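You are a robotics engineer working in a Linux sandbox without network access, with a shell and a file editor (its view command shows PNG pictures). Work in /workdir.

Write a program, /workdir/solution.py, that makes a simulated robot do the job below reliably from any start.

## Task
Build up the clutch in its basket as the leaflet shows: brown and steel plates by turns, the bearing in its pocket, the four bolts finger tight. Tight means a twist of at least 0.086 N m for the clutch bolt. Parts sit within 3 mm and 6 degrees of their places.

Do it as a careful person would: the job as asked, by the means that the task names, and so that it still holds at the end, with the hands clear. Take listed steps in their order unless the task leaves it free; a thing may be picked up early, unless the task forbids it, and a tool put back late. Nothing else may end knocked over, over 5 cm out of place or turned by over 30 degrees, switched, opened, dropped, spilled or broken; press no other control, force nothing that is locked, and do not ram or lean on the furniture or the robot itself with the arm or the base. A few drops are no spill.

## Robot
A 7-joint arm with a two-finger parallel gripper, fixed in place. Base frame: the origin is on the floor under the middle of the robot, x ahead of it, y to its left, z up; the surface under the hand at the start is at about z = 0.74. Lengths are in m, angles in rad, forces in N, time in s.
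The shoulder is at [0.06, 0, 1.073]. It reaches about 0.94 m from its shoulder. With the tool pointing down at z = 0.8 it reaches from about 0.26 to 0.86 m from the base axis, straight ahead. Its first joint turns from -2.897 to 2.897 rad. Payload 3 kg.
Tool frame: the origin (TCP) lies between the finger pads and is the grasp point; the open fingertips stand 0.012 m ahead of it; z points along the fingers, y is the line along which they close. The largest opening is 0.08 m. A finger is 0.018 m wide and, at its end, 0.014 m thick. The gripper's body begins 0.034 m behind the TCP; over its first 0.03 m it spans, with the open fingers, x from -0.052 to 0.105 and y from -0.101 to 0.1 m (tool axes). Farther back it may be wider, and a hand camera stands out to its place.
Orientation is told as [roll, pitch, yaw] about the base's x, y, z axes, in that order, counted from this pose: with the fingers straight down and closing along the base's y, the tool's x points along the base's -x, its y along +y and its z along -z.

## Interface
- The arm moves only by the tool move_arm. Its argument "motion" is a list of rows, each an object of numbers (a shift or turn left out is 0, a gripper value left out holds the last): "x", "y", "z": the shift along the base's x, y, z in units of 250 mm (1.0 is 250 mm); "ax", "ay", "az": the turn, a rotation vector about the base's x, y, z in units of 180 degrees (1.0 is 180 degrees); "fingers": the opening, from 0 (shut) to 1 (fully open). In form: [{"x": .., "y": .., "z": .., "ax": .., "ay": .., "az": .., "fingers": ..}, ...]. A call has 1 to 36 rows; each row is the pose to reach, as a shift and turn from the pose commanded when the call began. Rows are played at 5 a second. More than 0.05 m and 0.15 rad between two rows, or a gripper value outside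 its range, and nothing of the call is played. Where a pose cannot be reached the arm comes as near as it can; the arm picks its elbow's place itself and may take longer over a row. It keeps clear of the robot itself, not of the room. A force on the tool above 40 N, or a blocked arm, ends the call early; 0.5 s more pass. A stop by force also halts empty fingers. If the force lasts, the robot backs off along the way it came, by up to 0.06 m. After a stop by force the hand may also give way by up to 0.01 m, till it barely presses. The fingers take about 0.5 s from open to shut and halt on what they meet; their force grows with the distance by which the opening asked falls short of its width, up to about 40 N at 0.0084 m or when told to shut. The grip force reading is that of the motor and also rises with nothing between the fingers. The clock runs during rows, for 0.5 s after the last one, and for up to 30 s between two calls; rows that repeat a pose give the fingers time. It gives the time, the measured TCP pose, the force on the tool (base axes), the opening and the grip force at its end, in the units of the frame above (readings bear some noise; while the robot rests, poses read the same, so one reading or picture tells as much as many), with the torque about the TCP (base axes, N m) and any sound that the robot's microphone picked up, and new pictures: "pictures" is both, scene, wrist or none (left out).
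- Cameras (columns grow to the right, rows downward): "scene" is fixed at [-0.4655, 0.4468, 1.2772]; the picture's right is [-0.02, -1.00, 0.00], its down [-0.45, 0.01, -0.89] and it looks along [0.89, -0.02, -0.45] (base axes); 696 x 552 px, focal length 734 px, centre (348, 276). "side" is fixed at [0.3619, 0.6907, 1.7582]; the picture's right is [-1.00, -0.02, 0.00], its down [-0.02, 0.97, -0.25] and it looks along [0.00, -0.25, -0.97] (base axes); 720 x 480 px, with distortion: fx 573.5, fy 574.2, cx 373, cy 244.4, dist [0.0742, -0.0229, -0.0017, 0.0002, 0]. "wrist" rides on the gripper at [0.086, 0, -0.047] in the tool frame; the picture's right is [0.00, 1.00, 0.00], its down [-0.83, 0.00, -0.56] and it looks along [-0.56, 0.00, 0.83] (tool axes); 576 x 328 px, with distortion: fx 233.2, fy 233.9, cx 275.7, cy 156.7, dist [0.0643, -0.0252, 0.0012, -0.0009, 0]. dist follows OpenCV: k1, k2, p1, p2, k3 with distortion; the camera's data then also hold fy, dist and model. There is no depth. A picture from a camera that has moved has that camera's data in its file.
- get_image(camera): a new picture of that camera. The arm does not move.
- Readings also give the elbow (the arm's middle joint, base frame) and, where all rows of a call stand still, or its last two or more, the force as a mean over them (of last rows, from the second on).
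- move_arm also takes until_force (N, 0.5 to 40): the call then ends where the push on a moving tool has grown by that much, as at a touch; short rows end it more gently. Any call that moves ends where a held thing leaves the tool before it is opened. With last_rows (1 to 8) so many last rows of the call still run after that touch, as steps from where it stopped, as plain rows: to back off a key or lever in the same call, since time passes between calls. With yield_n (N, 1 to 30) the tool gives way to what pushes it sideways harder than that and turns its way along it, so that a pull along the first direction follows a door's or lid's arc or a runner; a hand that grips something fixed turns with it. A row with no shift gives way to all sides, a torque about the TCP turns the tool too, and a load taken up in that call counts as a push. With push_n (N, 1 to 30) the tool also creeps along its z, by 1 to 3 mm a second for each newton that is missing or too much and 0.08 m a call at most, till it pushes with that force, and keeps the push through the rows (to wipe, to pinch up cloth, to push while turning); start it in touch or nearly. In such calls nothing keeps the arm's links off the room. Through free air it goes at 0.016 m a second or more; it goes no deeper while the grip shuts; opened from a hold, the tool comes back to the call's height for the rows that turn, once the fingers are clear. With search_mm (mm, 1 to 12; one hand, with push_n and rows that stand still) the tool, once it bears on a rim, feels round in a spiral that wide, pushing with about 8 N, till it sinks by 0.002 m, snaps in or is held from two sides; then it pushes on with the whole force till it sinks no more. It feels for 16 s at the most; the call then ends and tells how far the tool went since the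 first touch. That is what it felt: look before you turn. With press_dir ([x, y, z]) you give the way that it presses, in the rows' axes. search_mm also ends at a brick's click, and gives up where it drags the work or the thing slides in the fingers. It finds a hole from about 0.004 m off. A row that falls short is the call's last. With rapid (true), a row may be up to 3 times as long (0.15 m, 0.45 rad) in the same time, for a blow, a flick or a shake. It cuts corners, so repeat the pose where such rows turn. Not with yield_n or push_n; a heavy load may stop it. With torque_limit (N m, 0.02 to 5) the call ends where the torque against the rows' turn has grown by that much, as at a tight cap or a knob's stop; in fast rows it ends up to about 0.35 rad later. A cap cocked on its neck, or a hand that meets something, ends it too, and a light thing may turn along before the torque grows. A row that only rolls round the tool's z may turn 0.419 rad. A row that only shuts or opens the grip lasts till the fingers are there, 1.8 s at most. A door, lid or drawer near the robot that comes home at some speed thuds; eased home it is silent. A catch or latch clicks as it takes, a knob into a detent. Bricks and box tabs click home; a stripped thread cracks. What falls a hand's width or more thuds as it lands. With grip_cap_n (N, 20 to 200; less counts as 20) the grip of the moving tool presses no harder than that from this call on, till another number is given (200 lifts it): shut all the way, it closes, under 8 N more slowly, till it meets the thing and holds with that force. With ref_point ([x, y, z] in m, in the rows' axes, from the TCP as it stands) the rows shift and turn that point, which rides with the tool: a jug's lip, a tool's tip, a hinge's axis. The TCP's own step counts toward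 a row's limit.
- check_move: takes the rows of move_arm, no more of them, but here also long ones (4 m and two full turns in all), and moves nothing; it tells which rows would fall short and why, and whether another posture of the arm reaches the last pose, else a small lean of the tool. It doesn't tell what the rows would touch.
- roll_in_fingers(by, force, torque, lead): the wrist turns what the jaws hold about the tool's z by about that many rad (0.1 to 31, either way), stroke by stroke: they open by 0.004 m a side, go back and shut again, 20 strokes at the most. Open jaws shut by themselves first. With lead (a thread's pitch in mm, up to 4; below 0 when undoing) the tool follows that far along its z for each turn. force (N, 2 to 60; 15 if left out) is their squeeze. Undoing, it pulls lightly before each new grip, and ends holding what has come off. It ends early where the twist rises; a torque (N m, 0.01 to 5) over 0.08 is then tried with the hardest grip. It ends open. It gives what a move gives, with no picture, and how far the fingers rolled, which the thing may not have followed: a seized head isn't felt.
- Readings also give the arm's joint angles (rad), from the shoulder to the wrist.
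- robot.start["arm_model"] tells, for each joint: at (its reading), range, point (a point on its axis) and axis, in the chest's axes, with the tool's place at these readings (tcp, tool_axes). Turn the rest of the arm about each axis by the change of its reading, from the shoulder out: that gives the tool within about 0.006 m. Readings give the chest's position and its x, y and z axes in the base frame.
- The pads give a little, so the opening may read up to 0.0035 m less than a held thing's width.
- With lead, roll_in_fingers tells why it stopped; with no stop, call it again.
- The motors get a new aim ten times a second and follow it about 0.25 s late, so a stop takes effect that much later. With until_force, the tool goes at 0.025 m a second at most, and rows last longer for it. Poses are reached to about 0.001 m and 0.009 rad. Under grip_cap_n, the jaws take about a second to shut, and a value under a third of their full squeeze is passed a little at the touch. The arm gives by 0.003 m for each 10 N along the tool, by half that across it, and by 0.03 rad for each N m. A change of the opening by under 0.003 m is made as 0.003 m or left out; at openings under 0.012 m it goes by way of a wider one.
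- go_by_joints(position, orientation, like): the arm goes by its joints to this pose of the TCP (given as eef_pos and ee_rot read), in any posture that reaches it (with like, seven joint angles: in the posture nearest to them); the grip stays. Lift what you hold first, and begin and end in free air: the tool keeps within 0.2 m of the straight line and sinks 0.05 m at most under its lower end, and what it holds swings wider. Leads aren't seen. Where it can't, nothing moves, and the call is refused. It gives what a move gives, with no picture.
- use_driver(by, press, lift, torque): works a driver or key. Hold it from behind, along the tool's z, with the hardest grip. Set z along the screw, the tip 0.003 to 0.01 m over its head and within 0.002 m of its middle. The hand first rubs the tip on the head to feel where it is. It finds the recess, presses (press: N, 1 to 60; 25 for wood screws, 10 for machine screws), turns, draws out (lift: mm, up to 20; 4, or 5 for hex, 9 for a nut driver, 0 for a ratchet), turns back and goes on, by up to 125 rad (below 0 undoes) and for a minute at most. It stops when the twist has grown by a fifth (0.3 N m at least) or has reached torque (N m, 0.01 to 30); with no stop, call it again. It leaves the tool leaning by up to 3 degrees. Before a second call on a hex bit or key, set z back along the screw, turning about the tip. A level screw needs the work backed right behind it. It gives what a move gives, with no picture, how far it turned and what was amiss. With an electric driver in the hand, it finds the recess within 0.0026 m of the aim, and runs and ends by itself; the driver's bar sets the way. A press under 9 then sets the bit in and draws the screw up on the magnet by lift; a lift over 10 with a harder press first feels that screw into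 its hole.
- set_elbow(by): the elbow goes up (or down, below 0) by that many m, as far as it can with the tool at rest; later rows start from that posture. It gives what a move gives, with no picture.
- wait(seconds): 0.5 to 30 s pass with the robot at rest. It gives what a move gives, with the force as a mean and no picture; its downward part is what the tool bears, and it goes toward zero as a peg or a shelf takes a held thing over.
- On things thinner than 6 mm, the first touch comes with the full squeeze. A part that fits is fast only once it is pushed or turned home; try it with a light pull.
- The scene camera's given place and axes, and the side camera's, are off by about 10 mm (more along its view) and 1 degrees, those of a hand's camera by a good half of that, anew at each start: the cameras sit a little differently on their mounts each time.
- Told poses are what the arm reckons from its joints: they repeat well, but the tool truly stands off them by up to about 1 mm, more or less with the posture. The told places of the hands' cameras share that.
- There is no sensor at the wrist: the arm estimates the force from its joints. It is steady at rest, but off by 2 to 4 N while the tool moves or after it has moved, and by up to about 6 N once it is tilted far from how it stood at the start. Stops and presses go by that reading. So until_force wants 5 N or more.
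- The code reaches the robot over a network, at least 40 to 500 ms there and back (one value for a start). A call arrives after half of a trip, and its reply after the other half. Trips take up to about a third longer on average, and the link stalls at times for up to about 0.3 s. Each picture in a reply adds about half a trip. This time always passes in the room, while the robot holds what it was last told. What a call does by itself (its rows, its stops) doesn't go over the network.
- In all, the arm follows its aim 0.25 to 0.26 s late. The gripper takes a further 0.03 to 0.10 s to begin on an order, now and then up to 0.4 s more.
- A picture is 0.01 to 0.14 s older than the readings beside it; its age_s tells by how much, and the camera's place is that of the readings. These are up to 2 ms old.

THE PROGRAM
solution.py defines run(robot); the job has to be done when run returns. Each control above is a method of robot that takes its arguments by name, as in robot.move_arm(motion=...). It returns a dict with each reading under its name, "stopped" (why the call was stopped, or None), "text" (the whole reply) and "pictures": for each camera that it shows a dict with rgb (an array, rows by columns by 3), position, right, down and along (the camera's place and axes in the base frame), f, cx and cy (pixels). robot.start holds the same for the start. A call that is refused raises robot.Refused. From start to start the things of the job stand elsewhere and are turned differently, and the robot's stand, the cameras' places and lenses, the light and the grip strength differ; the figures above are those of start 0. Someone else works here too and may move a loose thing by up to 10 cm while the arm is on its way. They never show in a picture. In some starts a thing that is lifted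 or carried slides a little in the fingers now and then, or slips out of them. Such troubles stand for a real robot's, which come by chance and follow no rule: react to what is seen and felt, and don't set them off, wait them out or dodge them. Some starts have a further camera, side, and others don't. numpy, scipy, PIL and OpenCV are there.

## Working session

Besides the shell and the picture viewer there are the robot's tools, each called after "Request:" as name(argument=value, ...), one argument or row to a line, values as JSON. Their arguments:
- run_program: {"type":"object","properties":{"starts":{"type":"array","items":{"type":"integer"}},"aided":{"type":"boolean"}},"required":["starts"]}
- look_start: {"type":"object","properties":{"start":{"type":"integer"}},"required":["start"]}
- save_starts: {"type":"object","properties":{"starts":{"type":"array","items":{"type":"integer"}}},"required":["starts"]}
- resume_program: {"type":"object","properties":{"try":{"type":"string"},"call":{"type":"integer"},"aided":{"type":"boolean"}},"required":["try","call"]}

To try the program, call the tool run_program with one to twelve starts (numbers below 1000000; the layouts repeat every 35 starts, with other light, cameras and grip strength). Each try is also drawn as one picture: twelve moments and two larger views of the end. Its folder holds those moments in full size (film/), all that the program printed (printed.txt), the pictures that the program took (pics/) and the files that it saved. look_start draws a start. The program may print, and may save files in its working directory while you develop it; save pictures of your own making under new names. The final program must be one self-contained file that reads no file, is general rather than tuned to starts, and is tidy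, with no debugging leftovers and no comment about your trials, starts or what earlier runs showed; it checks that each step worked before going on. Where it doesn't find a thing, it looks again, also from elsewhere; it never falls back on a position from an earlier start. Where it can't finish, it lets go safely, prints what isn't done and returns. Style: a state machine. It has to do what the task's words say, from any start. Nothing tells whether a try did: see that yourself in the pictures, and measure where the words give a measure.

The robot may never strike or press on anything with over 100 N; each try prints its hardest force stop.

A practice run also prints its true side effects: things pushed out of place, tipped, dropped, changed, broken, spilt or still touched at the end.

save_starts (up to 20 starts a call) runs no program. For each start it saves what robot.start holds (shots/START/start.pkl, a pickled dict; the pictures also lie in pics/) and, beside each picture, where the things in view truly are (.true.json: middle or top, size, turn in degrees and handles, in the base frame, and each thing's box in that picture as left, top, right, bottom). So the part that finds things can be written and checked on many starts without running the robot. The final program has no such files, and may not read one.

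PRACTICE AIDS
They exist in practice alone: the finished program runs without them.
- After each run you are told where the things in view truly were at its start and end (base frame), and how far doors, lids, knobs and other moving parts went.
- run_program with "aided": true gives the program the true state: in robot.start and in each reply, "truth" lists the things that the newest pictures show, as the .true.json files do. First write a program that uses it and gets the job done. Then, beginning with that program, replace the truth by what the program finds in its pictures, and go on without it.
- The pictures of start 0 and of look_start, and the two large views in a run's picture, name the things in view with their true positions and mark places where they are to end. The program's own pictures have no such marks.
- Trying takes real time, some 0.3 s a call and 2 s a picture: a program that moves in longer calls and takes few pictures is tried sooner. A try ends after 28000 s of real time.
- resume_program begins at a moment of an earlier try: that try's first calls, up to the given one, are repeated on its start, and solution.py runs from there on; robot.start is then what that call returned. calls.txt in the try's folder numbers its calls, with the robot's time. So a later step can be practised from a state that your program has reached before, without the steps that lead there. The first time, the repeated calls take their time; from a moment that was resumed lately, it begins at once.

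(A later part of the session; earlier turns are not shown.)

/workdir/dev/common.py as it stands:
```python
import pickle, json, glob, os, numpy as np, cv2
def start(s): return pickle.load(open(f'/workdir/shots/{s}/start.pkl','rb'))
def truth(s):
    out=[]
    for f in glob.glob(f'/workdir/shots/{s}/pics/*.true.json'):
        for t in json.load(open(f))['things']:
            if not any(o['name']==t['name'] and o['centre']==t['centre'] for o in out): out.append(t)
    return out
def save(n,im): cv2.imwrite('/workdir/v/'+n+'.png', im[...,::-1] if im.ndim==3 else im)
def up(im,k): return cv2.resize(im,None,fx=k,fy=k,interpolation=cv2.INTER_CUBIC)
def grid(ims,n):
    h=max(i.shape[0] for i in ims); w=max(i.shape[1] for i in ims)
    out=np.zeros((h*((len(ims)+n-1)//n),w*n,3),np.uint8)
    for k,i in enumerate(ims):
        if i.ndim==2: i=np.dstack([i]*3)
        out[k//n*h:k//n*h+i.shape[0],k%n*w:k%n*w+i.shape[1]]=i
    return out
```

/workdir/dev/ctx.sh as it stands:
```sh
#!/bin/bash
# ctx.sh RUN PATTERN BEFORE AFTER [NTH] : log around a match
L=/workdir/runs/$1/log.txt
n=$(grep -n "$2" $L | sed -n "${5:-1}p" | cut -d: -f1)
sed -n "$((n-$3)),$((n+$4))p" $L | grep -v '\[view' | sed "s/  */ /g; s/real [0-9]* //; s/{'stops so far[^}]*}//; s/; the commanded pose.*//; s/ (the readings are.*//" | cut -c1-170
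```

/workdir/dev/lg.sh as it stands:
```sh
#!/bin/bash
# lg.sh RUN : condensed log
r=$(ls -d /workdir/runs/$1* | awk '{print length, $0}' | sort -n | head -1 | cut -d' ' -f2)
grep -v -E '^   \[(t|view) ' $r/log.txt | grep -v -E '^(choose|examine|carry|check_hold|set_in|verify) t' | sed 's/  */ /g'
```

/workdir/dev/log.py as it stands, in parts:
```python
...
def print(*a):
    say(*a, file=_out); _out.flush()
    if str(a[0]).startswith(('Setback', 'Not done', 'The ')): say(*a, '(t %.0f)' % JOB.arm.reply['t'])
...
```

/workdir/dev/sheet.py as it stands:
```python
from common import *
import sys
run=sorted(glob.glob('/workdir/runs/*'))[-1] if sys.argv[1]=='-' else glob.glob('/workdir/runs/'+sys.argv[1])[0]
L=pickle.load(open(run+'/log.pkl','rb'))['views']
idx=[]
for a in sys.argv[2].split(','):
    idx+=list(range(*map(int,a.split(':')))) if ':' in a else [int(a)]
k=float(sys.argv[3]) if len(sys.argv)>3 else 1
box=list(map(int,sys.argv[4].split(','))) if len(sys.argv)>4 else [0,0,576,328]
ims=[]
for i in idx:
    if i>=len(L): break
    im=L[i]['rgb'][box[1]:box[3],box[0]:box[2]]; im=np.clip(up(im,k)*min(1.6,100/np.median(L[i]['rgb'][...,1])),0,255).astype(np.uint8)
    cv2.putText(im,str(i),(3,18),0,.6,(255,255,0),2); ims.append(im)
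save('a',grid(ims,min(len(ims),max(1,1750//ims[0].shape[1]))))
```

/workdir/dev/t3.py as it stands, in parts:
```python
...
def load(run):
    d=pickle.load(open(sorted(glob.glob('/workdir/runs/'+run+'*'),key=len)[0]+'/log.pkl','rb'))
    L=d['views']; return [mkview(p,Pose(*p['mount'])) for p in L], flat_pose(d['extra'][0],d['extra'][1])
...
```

```bash
cd /workdir/dev; python3 sheet.py 022_start3 20,38,47,56,21,39,48,57 4 226,110,326,220; python3 - <<'E'
import json,glob
t=json.load(open(sorted(glob.glob('/workdir/shots/3/pics/*wrist.true.json')+glob.glob('/workdir/shots/3/*wrist*.true.json'))[0]))
t=t if isinstance(t,list) else t.get('things',t)
for x in t:
    if 'bolt' in str(x): print(x)
print([x.get('name') for x in t])
E
```

```text
{'name': 'clutch bolt', 'centre': [0.326, 0.355, 0.748], 'size': [0.015, 0.015, 0.023], 'yaw': -10.0, 'tilt': 100, 'foot_top_z': [0.738, 0.757], 'box': [206, 59, 217, 76]}
{'name': 'clutch bolt', 'centre': [0.374, 0.375, 0.748], 'size': [0.015, 0.015, 0.023], 'yaw': -9.0, 'tilt': 100, 'foot_top_z': [0.738, 0.757], 'box': [224, 92, 233, 107]}
['friction plate', 'steel plate', 'friction plate', 'steel plate', 'friction plate', 'steel plate', 'friction plate', 'pressure plate', 'clutch spring', 'clutch spring', 'clutch spring', 'clutch spring', 'lifter plate', 'release bearing', 'clutch bolt', 'clutch bolt']
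```

View /workdir/v/a.png

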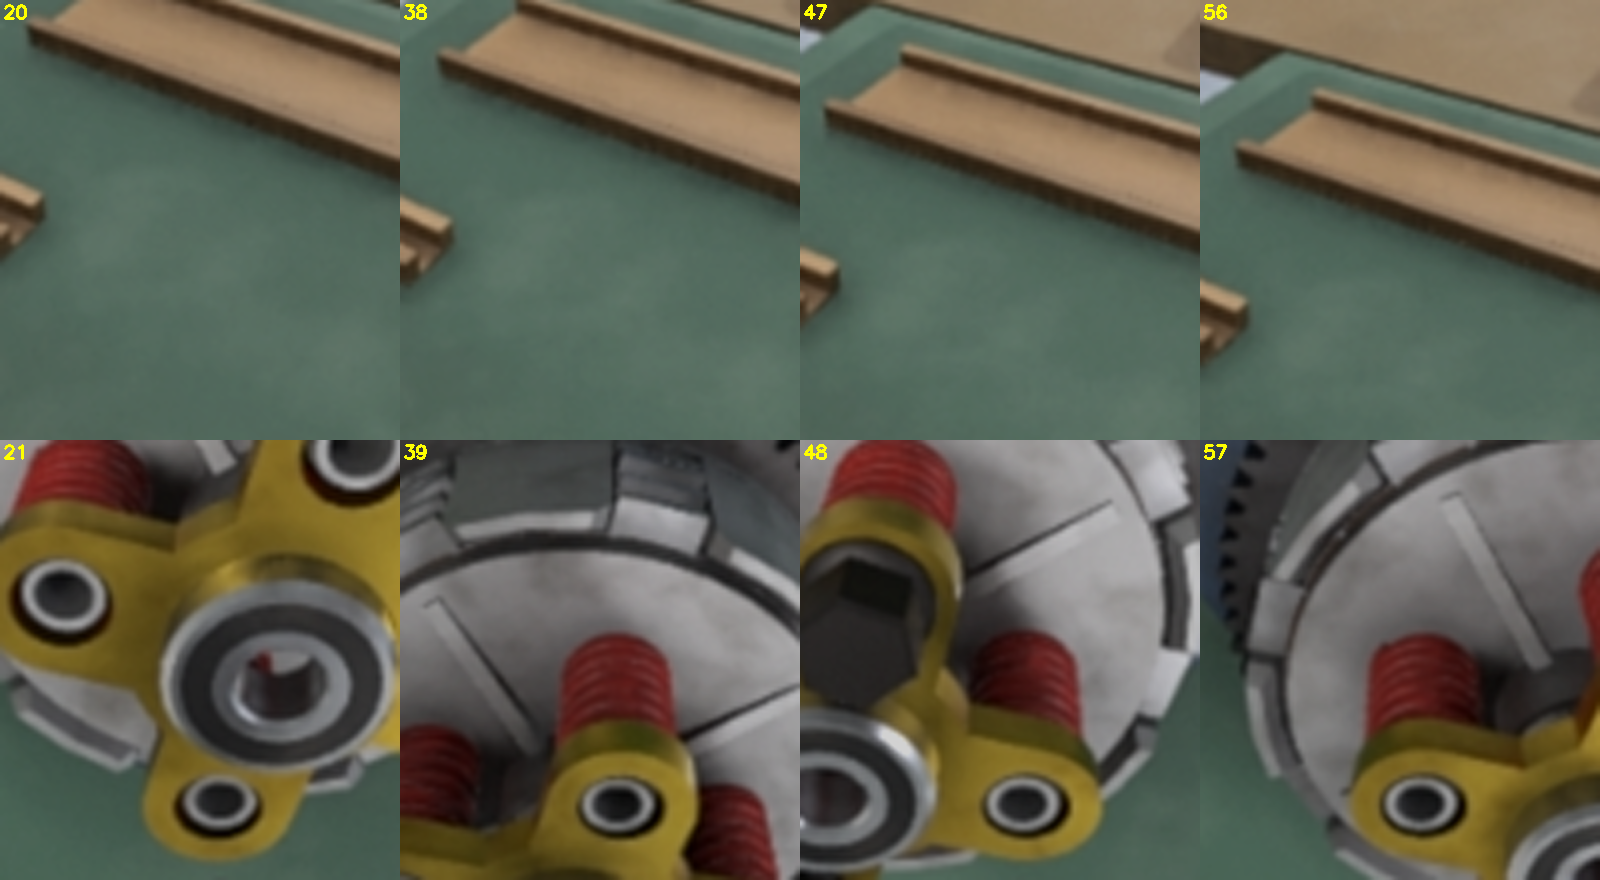

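```bash
cd /workdir/dev; python3 sheet.py 022_start3 20,38,47,56,21,39,48,57 4 226,200,326,310
```

```text
(no output)
```

View /workdir/v/a.png

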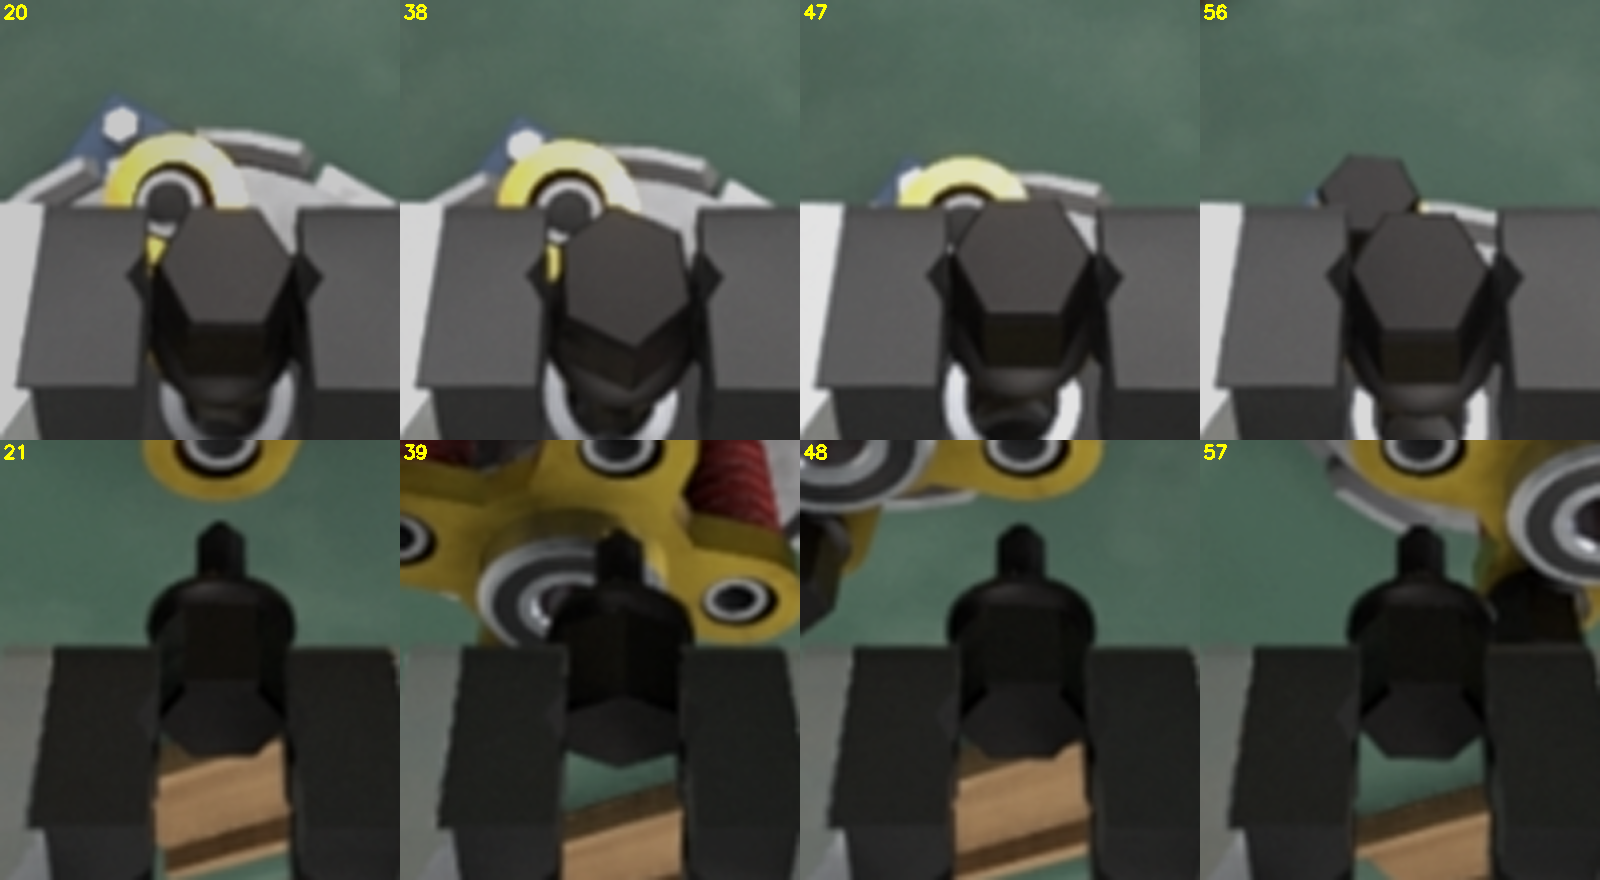

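```bash
cd /workdir/dev; cat > st.py <<'E'
import re,sys,glob,collections,numpy as np
np.set_printoptions(suppress=True,precision=2,linewidth=170)
T=collections.defaultdict(float); rows=collections.defaultdict(list); n=0; Q=collections.defaultdict(list)
for f in sorted(glob.glob('/workdir/runs/%s*/log.txt'%sys.argv[1])):
    n+=1; last=None; kind=None; cur=None
    for l in open(f):
        m=re.match(r'(\w+) t (\d+)',l)
        if m:
            if last: T[last[0]]+=int(m[2])-last[1]
            last=(m[1],int(m[2]))
        m=re.search(r'measure (.*?) q',l)
        if m: kind=m[1]
        if 'release at' in l: lean=int(re.search(r'lean (\d+)',l)[1]); cur=dict(lean=lean,s=0,f=f[-17:-8]); k=kind+(' bore' if kind=='bolt' and re.search(r'\[ *-?0\. +-?0\.',l) else '')
        if 'in hand' in l: cur['m']=np.array(re.search(r'\[(.*)\]',l)[1].split(),float); cur['q']=float(re.search(r'q (\S+)',l)[1])
        if l.strip().startswith('part at'): rows[k].append(cur)
        if 'searched' in l: cur['s']=1
        m=re.search(r'seated q (\S+).*\[(.*)\]',l)
        if m: Q[kind].append((float(m[1]),float(m[2].split()[2])))
print({k:round(v/n) for k,v in T.items()})
for k,r in rows.items():
    m=np.array([c['m'] for c in r if 'm' in c]); q=np.array([c['q'] for c in r if 'q' in c])
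    print(k,len(r),'searched',[(c['f'][-2:],c['lean']) for c in r if c['s']])
    if len(m): print('    mean',m.mean(0),'sd',m.std(0),'q',np.percentile(q,[0,5,50]))
for k,r in Q.items():
    r=np.array(r); print('seated',k,len(r),'q',np.percentile(r[:,0],[0,5,25,50]),'z',np.percentile(r[:,1],[0,5,50,95,100]))
E
python3 st.py 027
```

```text
{'find_basket': 27, 'survey': 92, 'choose': 0, 'examine': 206, 'pick': 320, 'carry': 108, 'check_hold': 0, 'set_in': 195, 'verify': 49, 'recover': 10, 'put_down': 55, 'centre_bolt': 68, 'run_down': 285, 'tighten': 148}
brown plate 32 searched []
    mean [-0.55  0.07  0.27  0.85  0.    0.49] sd [0.19 0.08 0.27 2.56 2.65 1.84] q [0.49 0.5  0.6 ]
steel plate 24 searched [('36', 0), ('39', 0), ('44', 0), ('47', 0), ('53', 0), ('62', 0), ('68', 0), ('68', 0), ('68', 0)]
    mean [-0.15  0.07  0.02 -0.51 -0.12 -0.51] sd [0.14 0.08 0.15 2.02 1.53 1.2 ] q [0.62 0.63 0.73]
pressure plate 8 searched []
    mean [-0.08  0.04  0.07 -0.05 -1.08  0.49] sd [0.24 0.09 0.15 2.89 1.86 2.21] q [0.72 0.73 0.77]
spring 32 searched [('47', 11)]
    mean [-0.27  0.15  0.07  4.04  4.64  0.47] sd [ 0.47  0.13  0.51  3.53 28.01  2.09] q [0.44 0.46 0.56]
lifter plate 9 searched []
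    mean [-0.42  0.02  0.05 -0.52 -7.64 -1.76] sd [ 0.63  0.13  0.2   1.86 11.06  6.21] q [0.21 0.39 0.77]
bearing 8 searched [('39', 10), ('59', 0)]
    mean [  0.45   0.09  -0.24   1.36 -24.88   0.79] sd [ 0.32  0.07  0.22  3.07 19.05  1.  ] q [0.59 0.59 0.63]
bolt bore 38 searched []
    mean [-0.28  0.01 -0.28  0.23  4.94  0.1 ] sd [ 0.43  0.08  0.31  0.47 14.3   2.76] q [0.26 0.29 0.39]
bolt 28 searched []
    mean [-0.06  0.01  0.02  0.75 -2.96 -0.01] sd [ 0.27  0.1   0.42  2.16 11.55  0.05] q [0.3  0.3  0.41]
seated brown plate 32 q [0.58 0.65 0.72 0.76] z [-0.81 -0.45 -0.18  0.3   0.38]
seated steel plate 24 q [0.5  0.53 0.58 0.63] z [-0.86 -0.75 -0.11  0.46  0.64]
seated pressure plate 8 q [0.57 0.57 0.58 0.6 ] z [-0.84 -0.8  -0.56 -0.47 -0.45]
seated spring 32 q [0.56 0.58 0.62 0.65] z [-0.94 -0.85  0.2   1.1   1.24]
seated lifter plate 14 q [0.3  0.3  0.33 0.8 ] z [-4.77 -4.36  0.26  0.66  0.73]
seated bearing 9 q [0.69 0.69 0.73 0.77] z [-0.11 -0.08  0.7   1.69  1.75]
seated bolt 31 q [0.56 0.57 0.63 0.64] z [-1.42 -0.7   0.19  1.69  1.76]
```

```bash
cd /workdir/dev; for s in 36 44 47 59 62; do echo "== $s"; ./lg.sh 027_start$s | awk '/measure/{ if ($0 ~ /q 0\.[5-9]/) m[++k]=$0; lastm=$0 } /^(put_down|pick|survey)/{st=$0} /Setback.*(not where|not under|in sight)/{print "  after " st "; last good:" m[k] "; last:" lastm; print $0; want=2} /measure/&&want&&/q 0\.[5-9]/{print "   then" $0; want--}' | cut -c1-230; done
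```

```text
== 36
  after put_down t 585; last good: measure brown plate q 0.83 at [121.18 221.56 13.93] tilt 0.1; last: measure brown plate q 0.83 at [121.18 221.56 13.93] tilt 0.1
Setback: the brown plate is not where it was
   then measure brown plate q 0.87 at [121.61 210.75 13.95] tilt 0.1
   then measure brown plate q 0.80 at [121.69 211.19 13.47] tilt 0.3
== 44
  after put_down t 292; last good: measure brown plate q 0.83 at [183.81 202.1 9.22] tilt 6.9; last: measure brown plate q 0.83 at [183.81 202.1 9.22] tilt 6.9
Setback: the brown plate is not where it was
  after survey t 313; last good: measure brown plate q 0.83 at [183.81 202.1 9.22] tilt 6.9; last: measure brown plate q 0.14 at [ 91.21 -242.15 13.13] tilt 0.1
Setback: no brown plate is in sight
   then measure brown plate q 0.80 at [-109.28 -110.87 17.45] tilt 16.1
   then measure brown plate q 0.84 at [-109.27 -111.67 17.52] tilt 16.3
  after pick t 625; last good: measure bearing q 0.77 at [-204.59 -85.33 9.94] tilt 0.1; last: measure bearing q 0.77 at [-204.59 -85.33 9.94] tilt 0.1
Setback: the bearing is not under the hand
   then measure bearing q 0.90 at [-198.99 -149.92 10.39] tilt 0.1
   then measure bearing q 0.75 at [-199.21 -150.39 10.3 ] tilt 0.1
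== 47
  after put_down t 319; last good: measure steel plate q 0.93 at [ 169.68 -164.01 7.22] tilt 6.8; last: measure steel plate q 0.93 at [ 169.68 -164.01 7.22] tilt 6.8
Setback: the steel plate is not where it was
   then measure steel plate q 0.75 at [ -58.39 -175.71 8.64] tilt 8.9
   then measure steel plate q 0.84 at [ -57.97 -176.13 8.44] tilt 8.5
  after pick t 516; last good: measure spring q 0.65 at [-71.17 -81.88 12.14] tilt 0.1; last: measure spring q 0.27 at [-70.8 -81.43 12.02] tilt 0.0
Setback: the spring is not where it was
   then measure spring q 0.64 at [-140.78 -89.37 12.06] tilt 0.0
   then measure spring q 0.63 at [145.6 135.85 11.86] tilt 0.1
== 59
  after pick t 624; last good: measure lifter plate q 0.90 at [-112.72 116.63 12.32] tilt 14.6; last: measure lifter plate q 0.90 at [-112.72 116.63 12.32] tilt 14.6
Setback: the lifter plate is not where it was
   then measure lifter plate q 0.91 at [-36.77 114.19 6.22] tilt 0.1
   then measure lifter plate q 0.89 at [-36.76 114.18 6.27] tilt 0.2
== 62
  after put_down t 385; last good: measure brown plate q 0.81 at [162.97 197.37 9.87] tilt 7.9; last: measure brown plate q 0.81 at [162.97 197.37 9.87] tilt 7.9
Setback: the brown plate is not where it was
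   then measure brown plate q 0.74 at [123.22 157.34 8.36] tilt 7.0
   then measure brown plate q 0.85 at [123.9 157.39 9.18] tilt 6.8
  after pick t 692; last good: measure bearing q 0.60 at [ 239.27 -134.44 15.55] tilt 46.0; last: measure bearing q 0.38 at [173.49 -5.77 15.88] tilt 50.0
Setback: the bearing is not where it was
   then measure bearing q 0.90 at [-183.37 -114.37 9.14] tilt 0.1
   then measure bearing q 0.84 at [-183.56 -114.4 9.82] tilt 0.1
```

```bash
cd /workdir/dev; for s in 44 47 62; do echo "== $s"; ./ctx.sh 027_start$s 'plate is not where' 19 0 | grep -v hover | sed 's/err \[[^]]*\]//'; done; echo; for s in 36 39 44 47 53 59 62 68; do ./lg.sh 027_start$s | awk -v s=$s '/measure/{m=$0} /grasp cost/&&/False/&&m~/plate/{print s, m, "|", $0}' | sed 's/measure //; s/ plate//; s/grasp //; s/final False //; s/room [0-9]* //' ; done
```

```text
== 44
 rack 0.56 at [111.7 221.24 0. ] yaw -0
 grasp cost 4.59 own 1.33 final False twist 194 lean 33 r 849 yaw -144 room 31 obstruction 0.00 tips 1.4
pick t 279
 [t 281.9 n8 p [372.7 789.4 789.3]  F [0.2, 0.0, -0.8, -0.08] w 31.2 g 0 ]
 [t 285.3 n13 p [372.8 789.2 758.2]  F [0.1, -0.4, -1.0, 0.07] w 31.2 g 0 ]
 [t 291.1 n2 p [372.8 789.2 758.2]  F [0.1, -0.4, -1.2, 0.05] w 42.0 g 0 ]
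 [t 292.5 n4 p [373.1 789.5 783.3]  F [0.5, -0.8, -1.5, -0.11] w 42.0 g 0 ]
put_down t 292
 [t 299.6 n31 p [422.6 276.5 791. ]  F [-1.9, -1.4, -0.7, 0.17] w 49.2 g 0 ]
 [t 302.6 n12 p [421.8 276.4 762.5]  F [-1.2, -1.5, -0.9, 0.29] w 49.2 g 0 ]
 [t 303.9 n2 p [421.9 276.4 762.6]  F [-1.2, -1.5, -0.9, 0.29] w 29.3 g 0 ]
 [t 305.5 n5 p [422.2 276.1 794.5]  F [-0.6, -0.8, 0.0, 0.13] w 29.3 g 0 ]
examine t 306
 [t 307.5 n6 p [424.7 307.6 824.9]  F [-0.6, -1.3, -1.6, 0.1] w 79.6 g 0 ]
 [t 310.2 n9 p [420.6 271.2 822.9]  F [0.3, -1.1, -0.1, -0.04] w 79.6 g 0 ]
Setback: the brown plate is not where it was
== 47
 grasp cost 8.76 own 5.00 final False twist 195 lean 34 r 872 yaw -175 room 26 obstruction 0.00 tips 1.4
pick t 307
 [t 310.8 n7 p [789.7 477.6 790.3]  F [1.6, -1.5, -1.2, 0.11] w 26.2 g 0 ]
 [t 312.9 n4 p [790. 478.7 789.2]  F [1.2, -1.3, -1.5, -0.04] w 26.2 g 0 ]
 [t 316.3 n13 p [790. 479.2 758.7]  F [0.6, -1.1, -2.0, 0.02] w 26.2 g 0 ]
 [t 317.7 n2 p [790.1 479.2 758.2]  F [1.0, -0.6, -2.2, 0.01] w 39.9 g 0 ]
 [t 319.3 n4 p [789.5 479.4 783.1]  F [0.3, -0.8, -3.7, -0.03] w 39.9 g 0 ]
put_down t 319
 [t 325.9 n26 p [594.9 236.5 792.7]  F [0.0, 0.0, -1.6, -0.01] w 42.2 g 0 ]
 [t 329.1 n12 p [594.3 236.4 765.3]  F [1.0, -0.6, -0.6, -0.09] w 42.2 g 0 ]
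 [t 330.5 n2 p [594.3 236.4 765.4]  F [1.0, -0.6, -0.6, -0.09] w 24.3 g 0 ]
 [t 332.4 n5 p [595.1 236.3 797. ]  F [-0.4, -0.8, -2.4, -0.14] w 24.3 g 0 ]
examine t 332
 [t 335.4 n8 p [578.8 263. 803.6]  F [0.1, -1.1, -0.5, 0.16] w 80.2 g 0 ]
 [t 338.9 n9 p [588.8 238.4 808.3]  F [-1.0, 0.3, -1.6, -0.17] w 80.2 g 0 ]
Setback: the steel plate is not where it was
== 62
pick t 368
 [t 371.4 n9 p [395.9 806. 790. ]  F [4.4, -0.9, 2.9, 0.33] w 30.4 g 0 ]
 [t 373.1 n4 p [397.4 806.3 790. ]  F [4.4, -0.8, 3.3, 0.16] w 30.4 g 0 ]
 [t 374.5 n4 p [396.1 805.9 789.9]  F [3.7, -1.1, 1.1, 0.16] w 30.4 g 0 ]
 [t 377.6 n12 p [396.4 805.9 760. ]  F [2.4, -0.6, 0.8, 0.19] w 30.4 g 0 ]
 [t 383.4 n2 p [396.4 805.9 760.1]  F [2.3, -0.7, 0.9, 0.19] w 42.4 g 0 ]
 [t 384.9 n4 p [396.7 806.2 784.8]  F [2.6, -0.8, 1.1, 0.14] w 42.4 g 0 ]
put_down t 385
 [t 391.3 n27 p [565. 377.6 791.9]  F [-0.3, -0.7, 0.2, 0.06] w 49.6 g 0 ]
 [t 394.4 n12 p [565.6 378.1 765.2]  F [-2.9, -1.4, 3.4, 0.2] w 49.6 g 1 ]
 [t 395.6 n2 p [565.2 378. 763.1]  F [-1.8, 0.3, -0.5, 0.13] w 28.8 g 0 ]
 [t 397.3 n5 p [564.7 377.7 795.8]  F [0.9, -0.4, -0.7, -0.14] w 28.8 g 0 ]
examine t 397
 [t 399.6 n7 p [571.8 415. 818. ]  F [0.3, -1.3, -0.5, -0.1] w 80.0 g 0 ]
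 [t 402.5 n9 p [566.2 380.2 820. ]  F [0.8, -0.2, 2.2, 0.05] w 80.0 g 0 ]
Setback: the brown plate is not where it was

36  steel q 0.93 at [ 98.48 -231.86 12.53] tilt 0.2 |  cost 4.51 own 1.20 twist 120 lean 20 r 808 yaw 109 obstruction 0.00 tips 7.0
36  steel q 0.93 at [ 102.33 -231.01 12.41] tilt 0.2 |  cost 4.88 own 1.20 twist -62 lean 20 r 812 yaw -72 obstruction 0.00 tips 6.8
36  steel q 0.92 at [ 104.99 -230.77 12.45] tilt 0.2 |  cost 4.95 own 1.83 twist 118 lean 38 r 814 yaw 108 obstruction 0.00 tips 6.9
36  steel q 0.93 at [ 105.78 -230.72 12.37] tilt 0.1 |  cost 5.76 own 1.37 twist -39 lean 20 r 815 yaw -50 obstruction 0.74 tips 8.3
36  brown q 0.83 at [121.18 221.56 13.93] tilt 0.1 |  cost 7.70 own 4.27 twist 160 lean 45 r 870 yaw 180 obstruction 0.23 tips 11.4
36  brown q 0.80 at [121.69 211.19 13.47] tilt 0.3 |  cost 6.61 own 2.00 twist 159 lean 38 r 868 yaw 179 obstruction 1.41 tips 9.3
39  steel q 0.86 at [ 131.78 -194.65 8.1 ] tilt 7.9 |  cost 4.09 own 1.02 twist 10 lean 2 r 679 yaw 5 obstruction 0.00 tips 5.2
44  brown q 0.83 at [183.81 202.1 9.22] tilt 6.9 |  cost 4.59 own 1.33 twist 194 lean 33 r 849 yaw -144 obstruction 0.00 tips 1.4
47  steel q 0.93 at [ 169.68 -164.01 7.22] tilt 6.8 |  cost 8.76 own 5.00 twist 195 lean 34 r 872 yaw -175 obstruction 0.00 tips 1.4
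47  brown q 0.82 at [119.73 222.14 13.18] tilt 0.1 |  cost 7.46 own 1.37 twist 31 lean 20 r 841 yaw 45 obstruction 1.50 tips 9.2
59  steel q 0.86 at [-142.32 -264.82 10.32] tilt 10.7 |  cost 4.66 own 1.55 twist 108 lean 19 r 554 yaw 83 obstruction 0.00 tips 4.8
59  steel q 0.77 at [-143.04 -264.86 10.37] tilt 10.5 |  cost 4.63 own 1.52 twist 107 lean 20 r 554 yaw 82 obstruction 0.00 tips 4.3
59  brown q 0.79 at [120.12 221.32 13.3 ] tilt 0.3 |  cost 4.21 own 1.20 twist 49 lean 20 r 807 yaw 67 obstruction 0.00 tips 7.8
62  steel q 0.90 at [-160.77 -202.13 7.73] tilt 7.6 |  cost 4.08 own 1.02 twist 12 lean 2 r 489 yaw 5 obstruction 0.00 tips 4.6
62  steel q 0.89 at [ 151.6 -229.05 9.18] tilt 9.2 |  cost 5.62 own 2.00 twist 138 lean 32 r 803 yaw 133 obstruction 0.07 tips 2.4
62  brown q 0.81 at [162.97 197.37 9.87] tilt 7.9 |  cost 5.27 own 1.57 twist 162 lean 39 r 873 yaw -178 obstruction 0.00 tips 2.1
62  brown q 0.85 at [123.9 157.39 9.18] tilt 6.8 |  cost 4.20 own 1.20 twist 42 lean 26 r 823 yaw 62 obstruction 0.00 tips 1.7
68  brown q 0.81 at [139.77 217.9 13.39] tilt 0.1 |  cost 3.37 own 0.35 twist 54 lean 10 r 795 yaw 85 obstruction 0.00 tips 7.9
```

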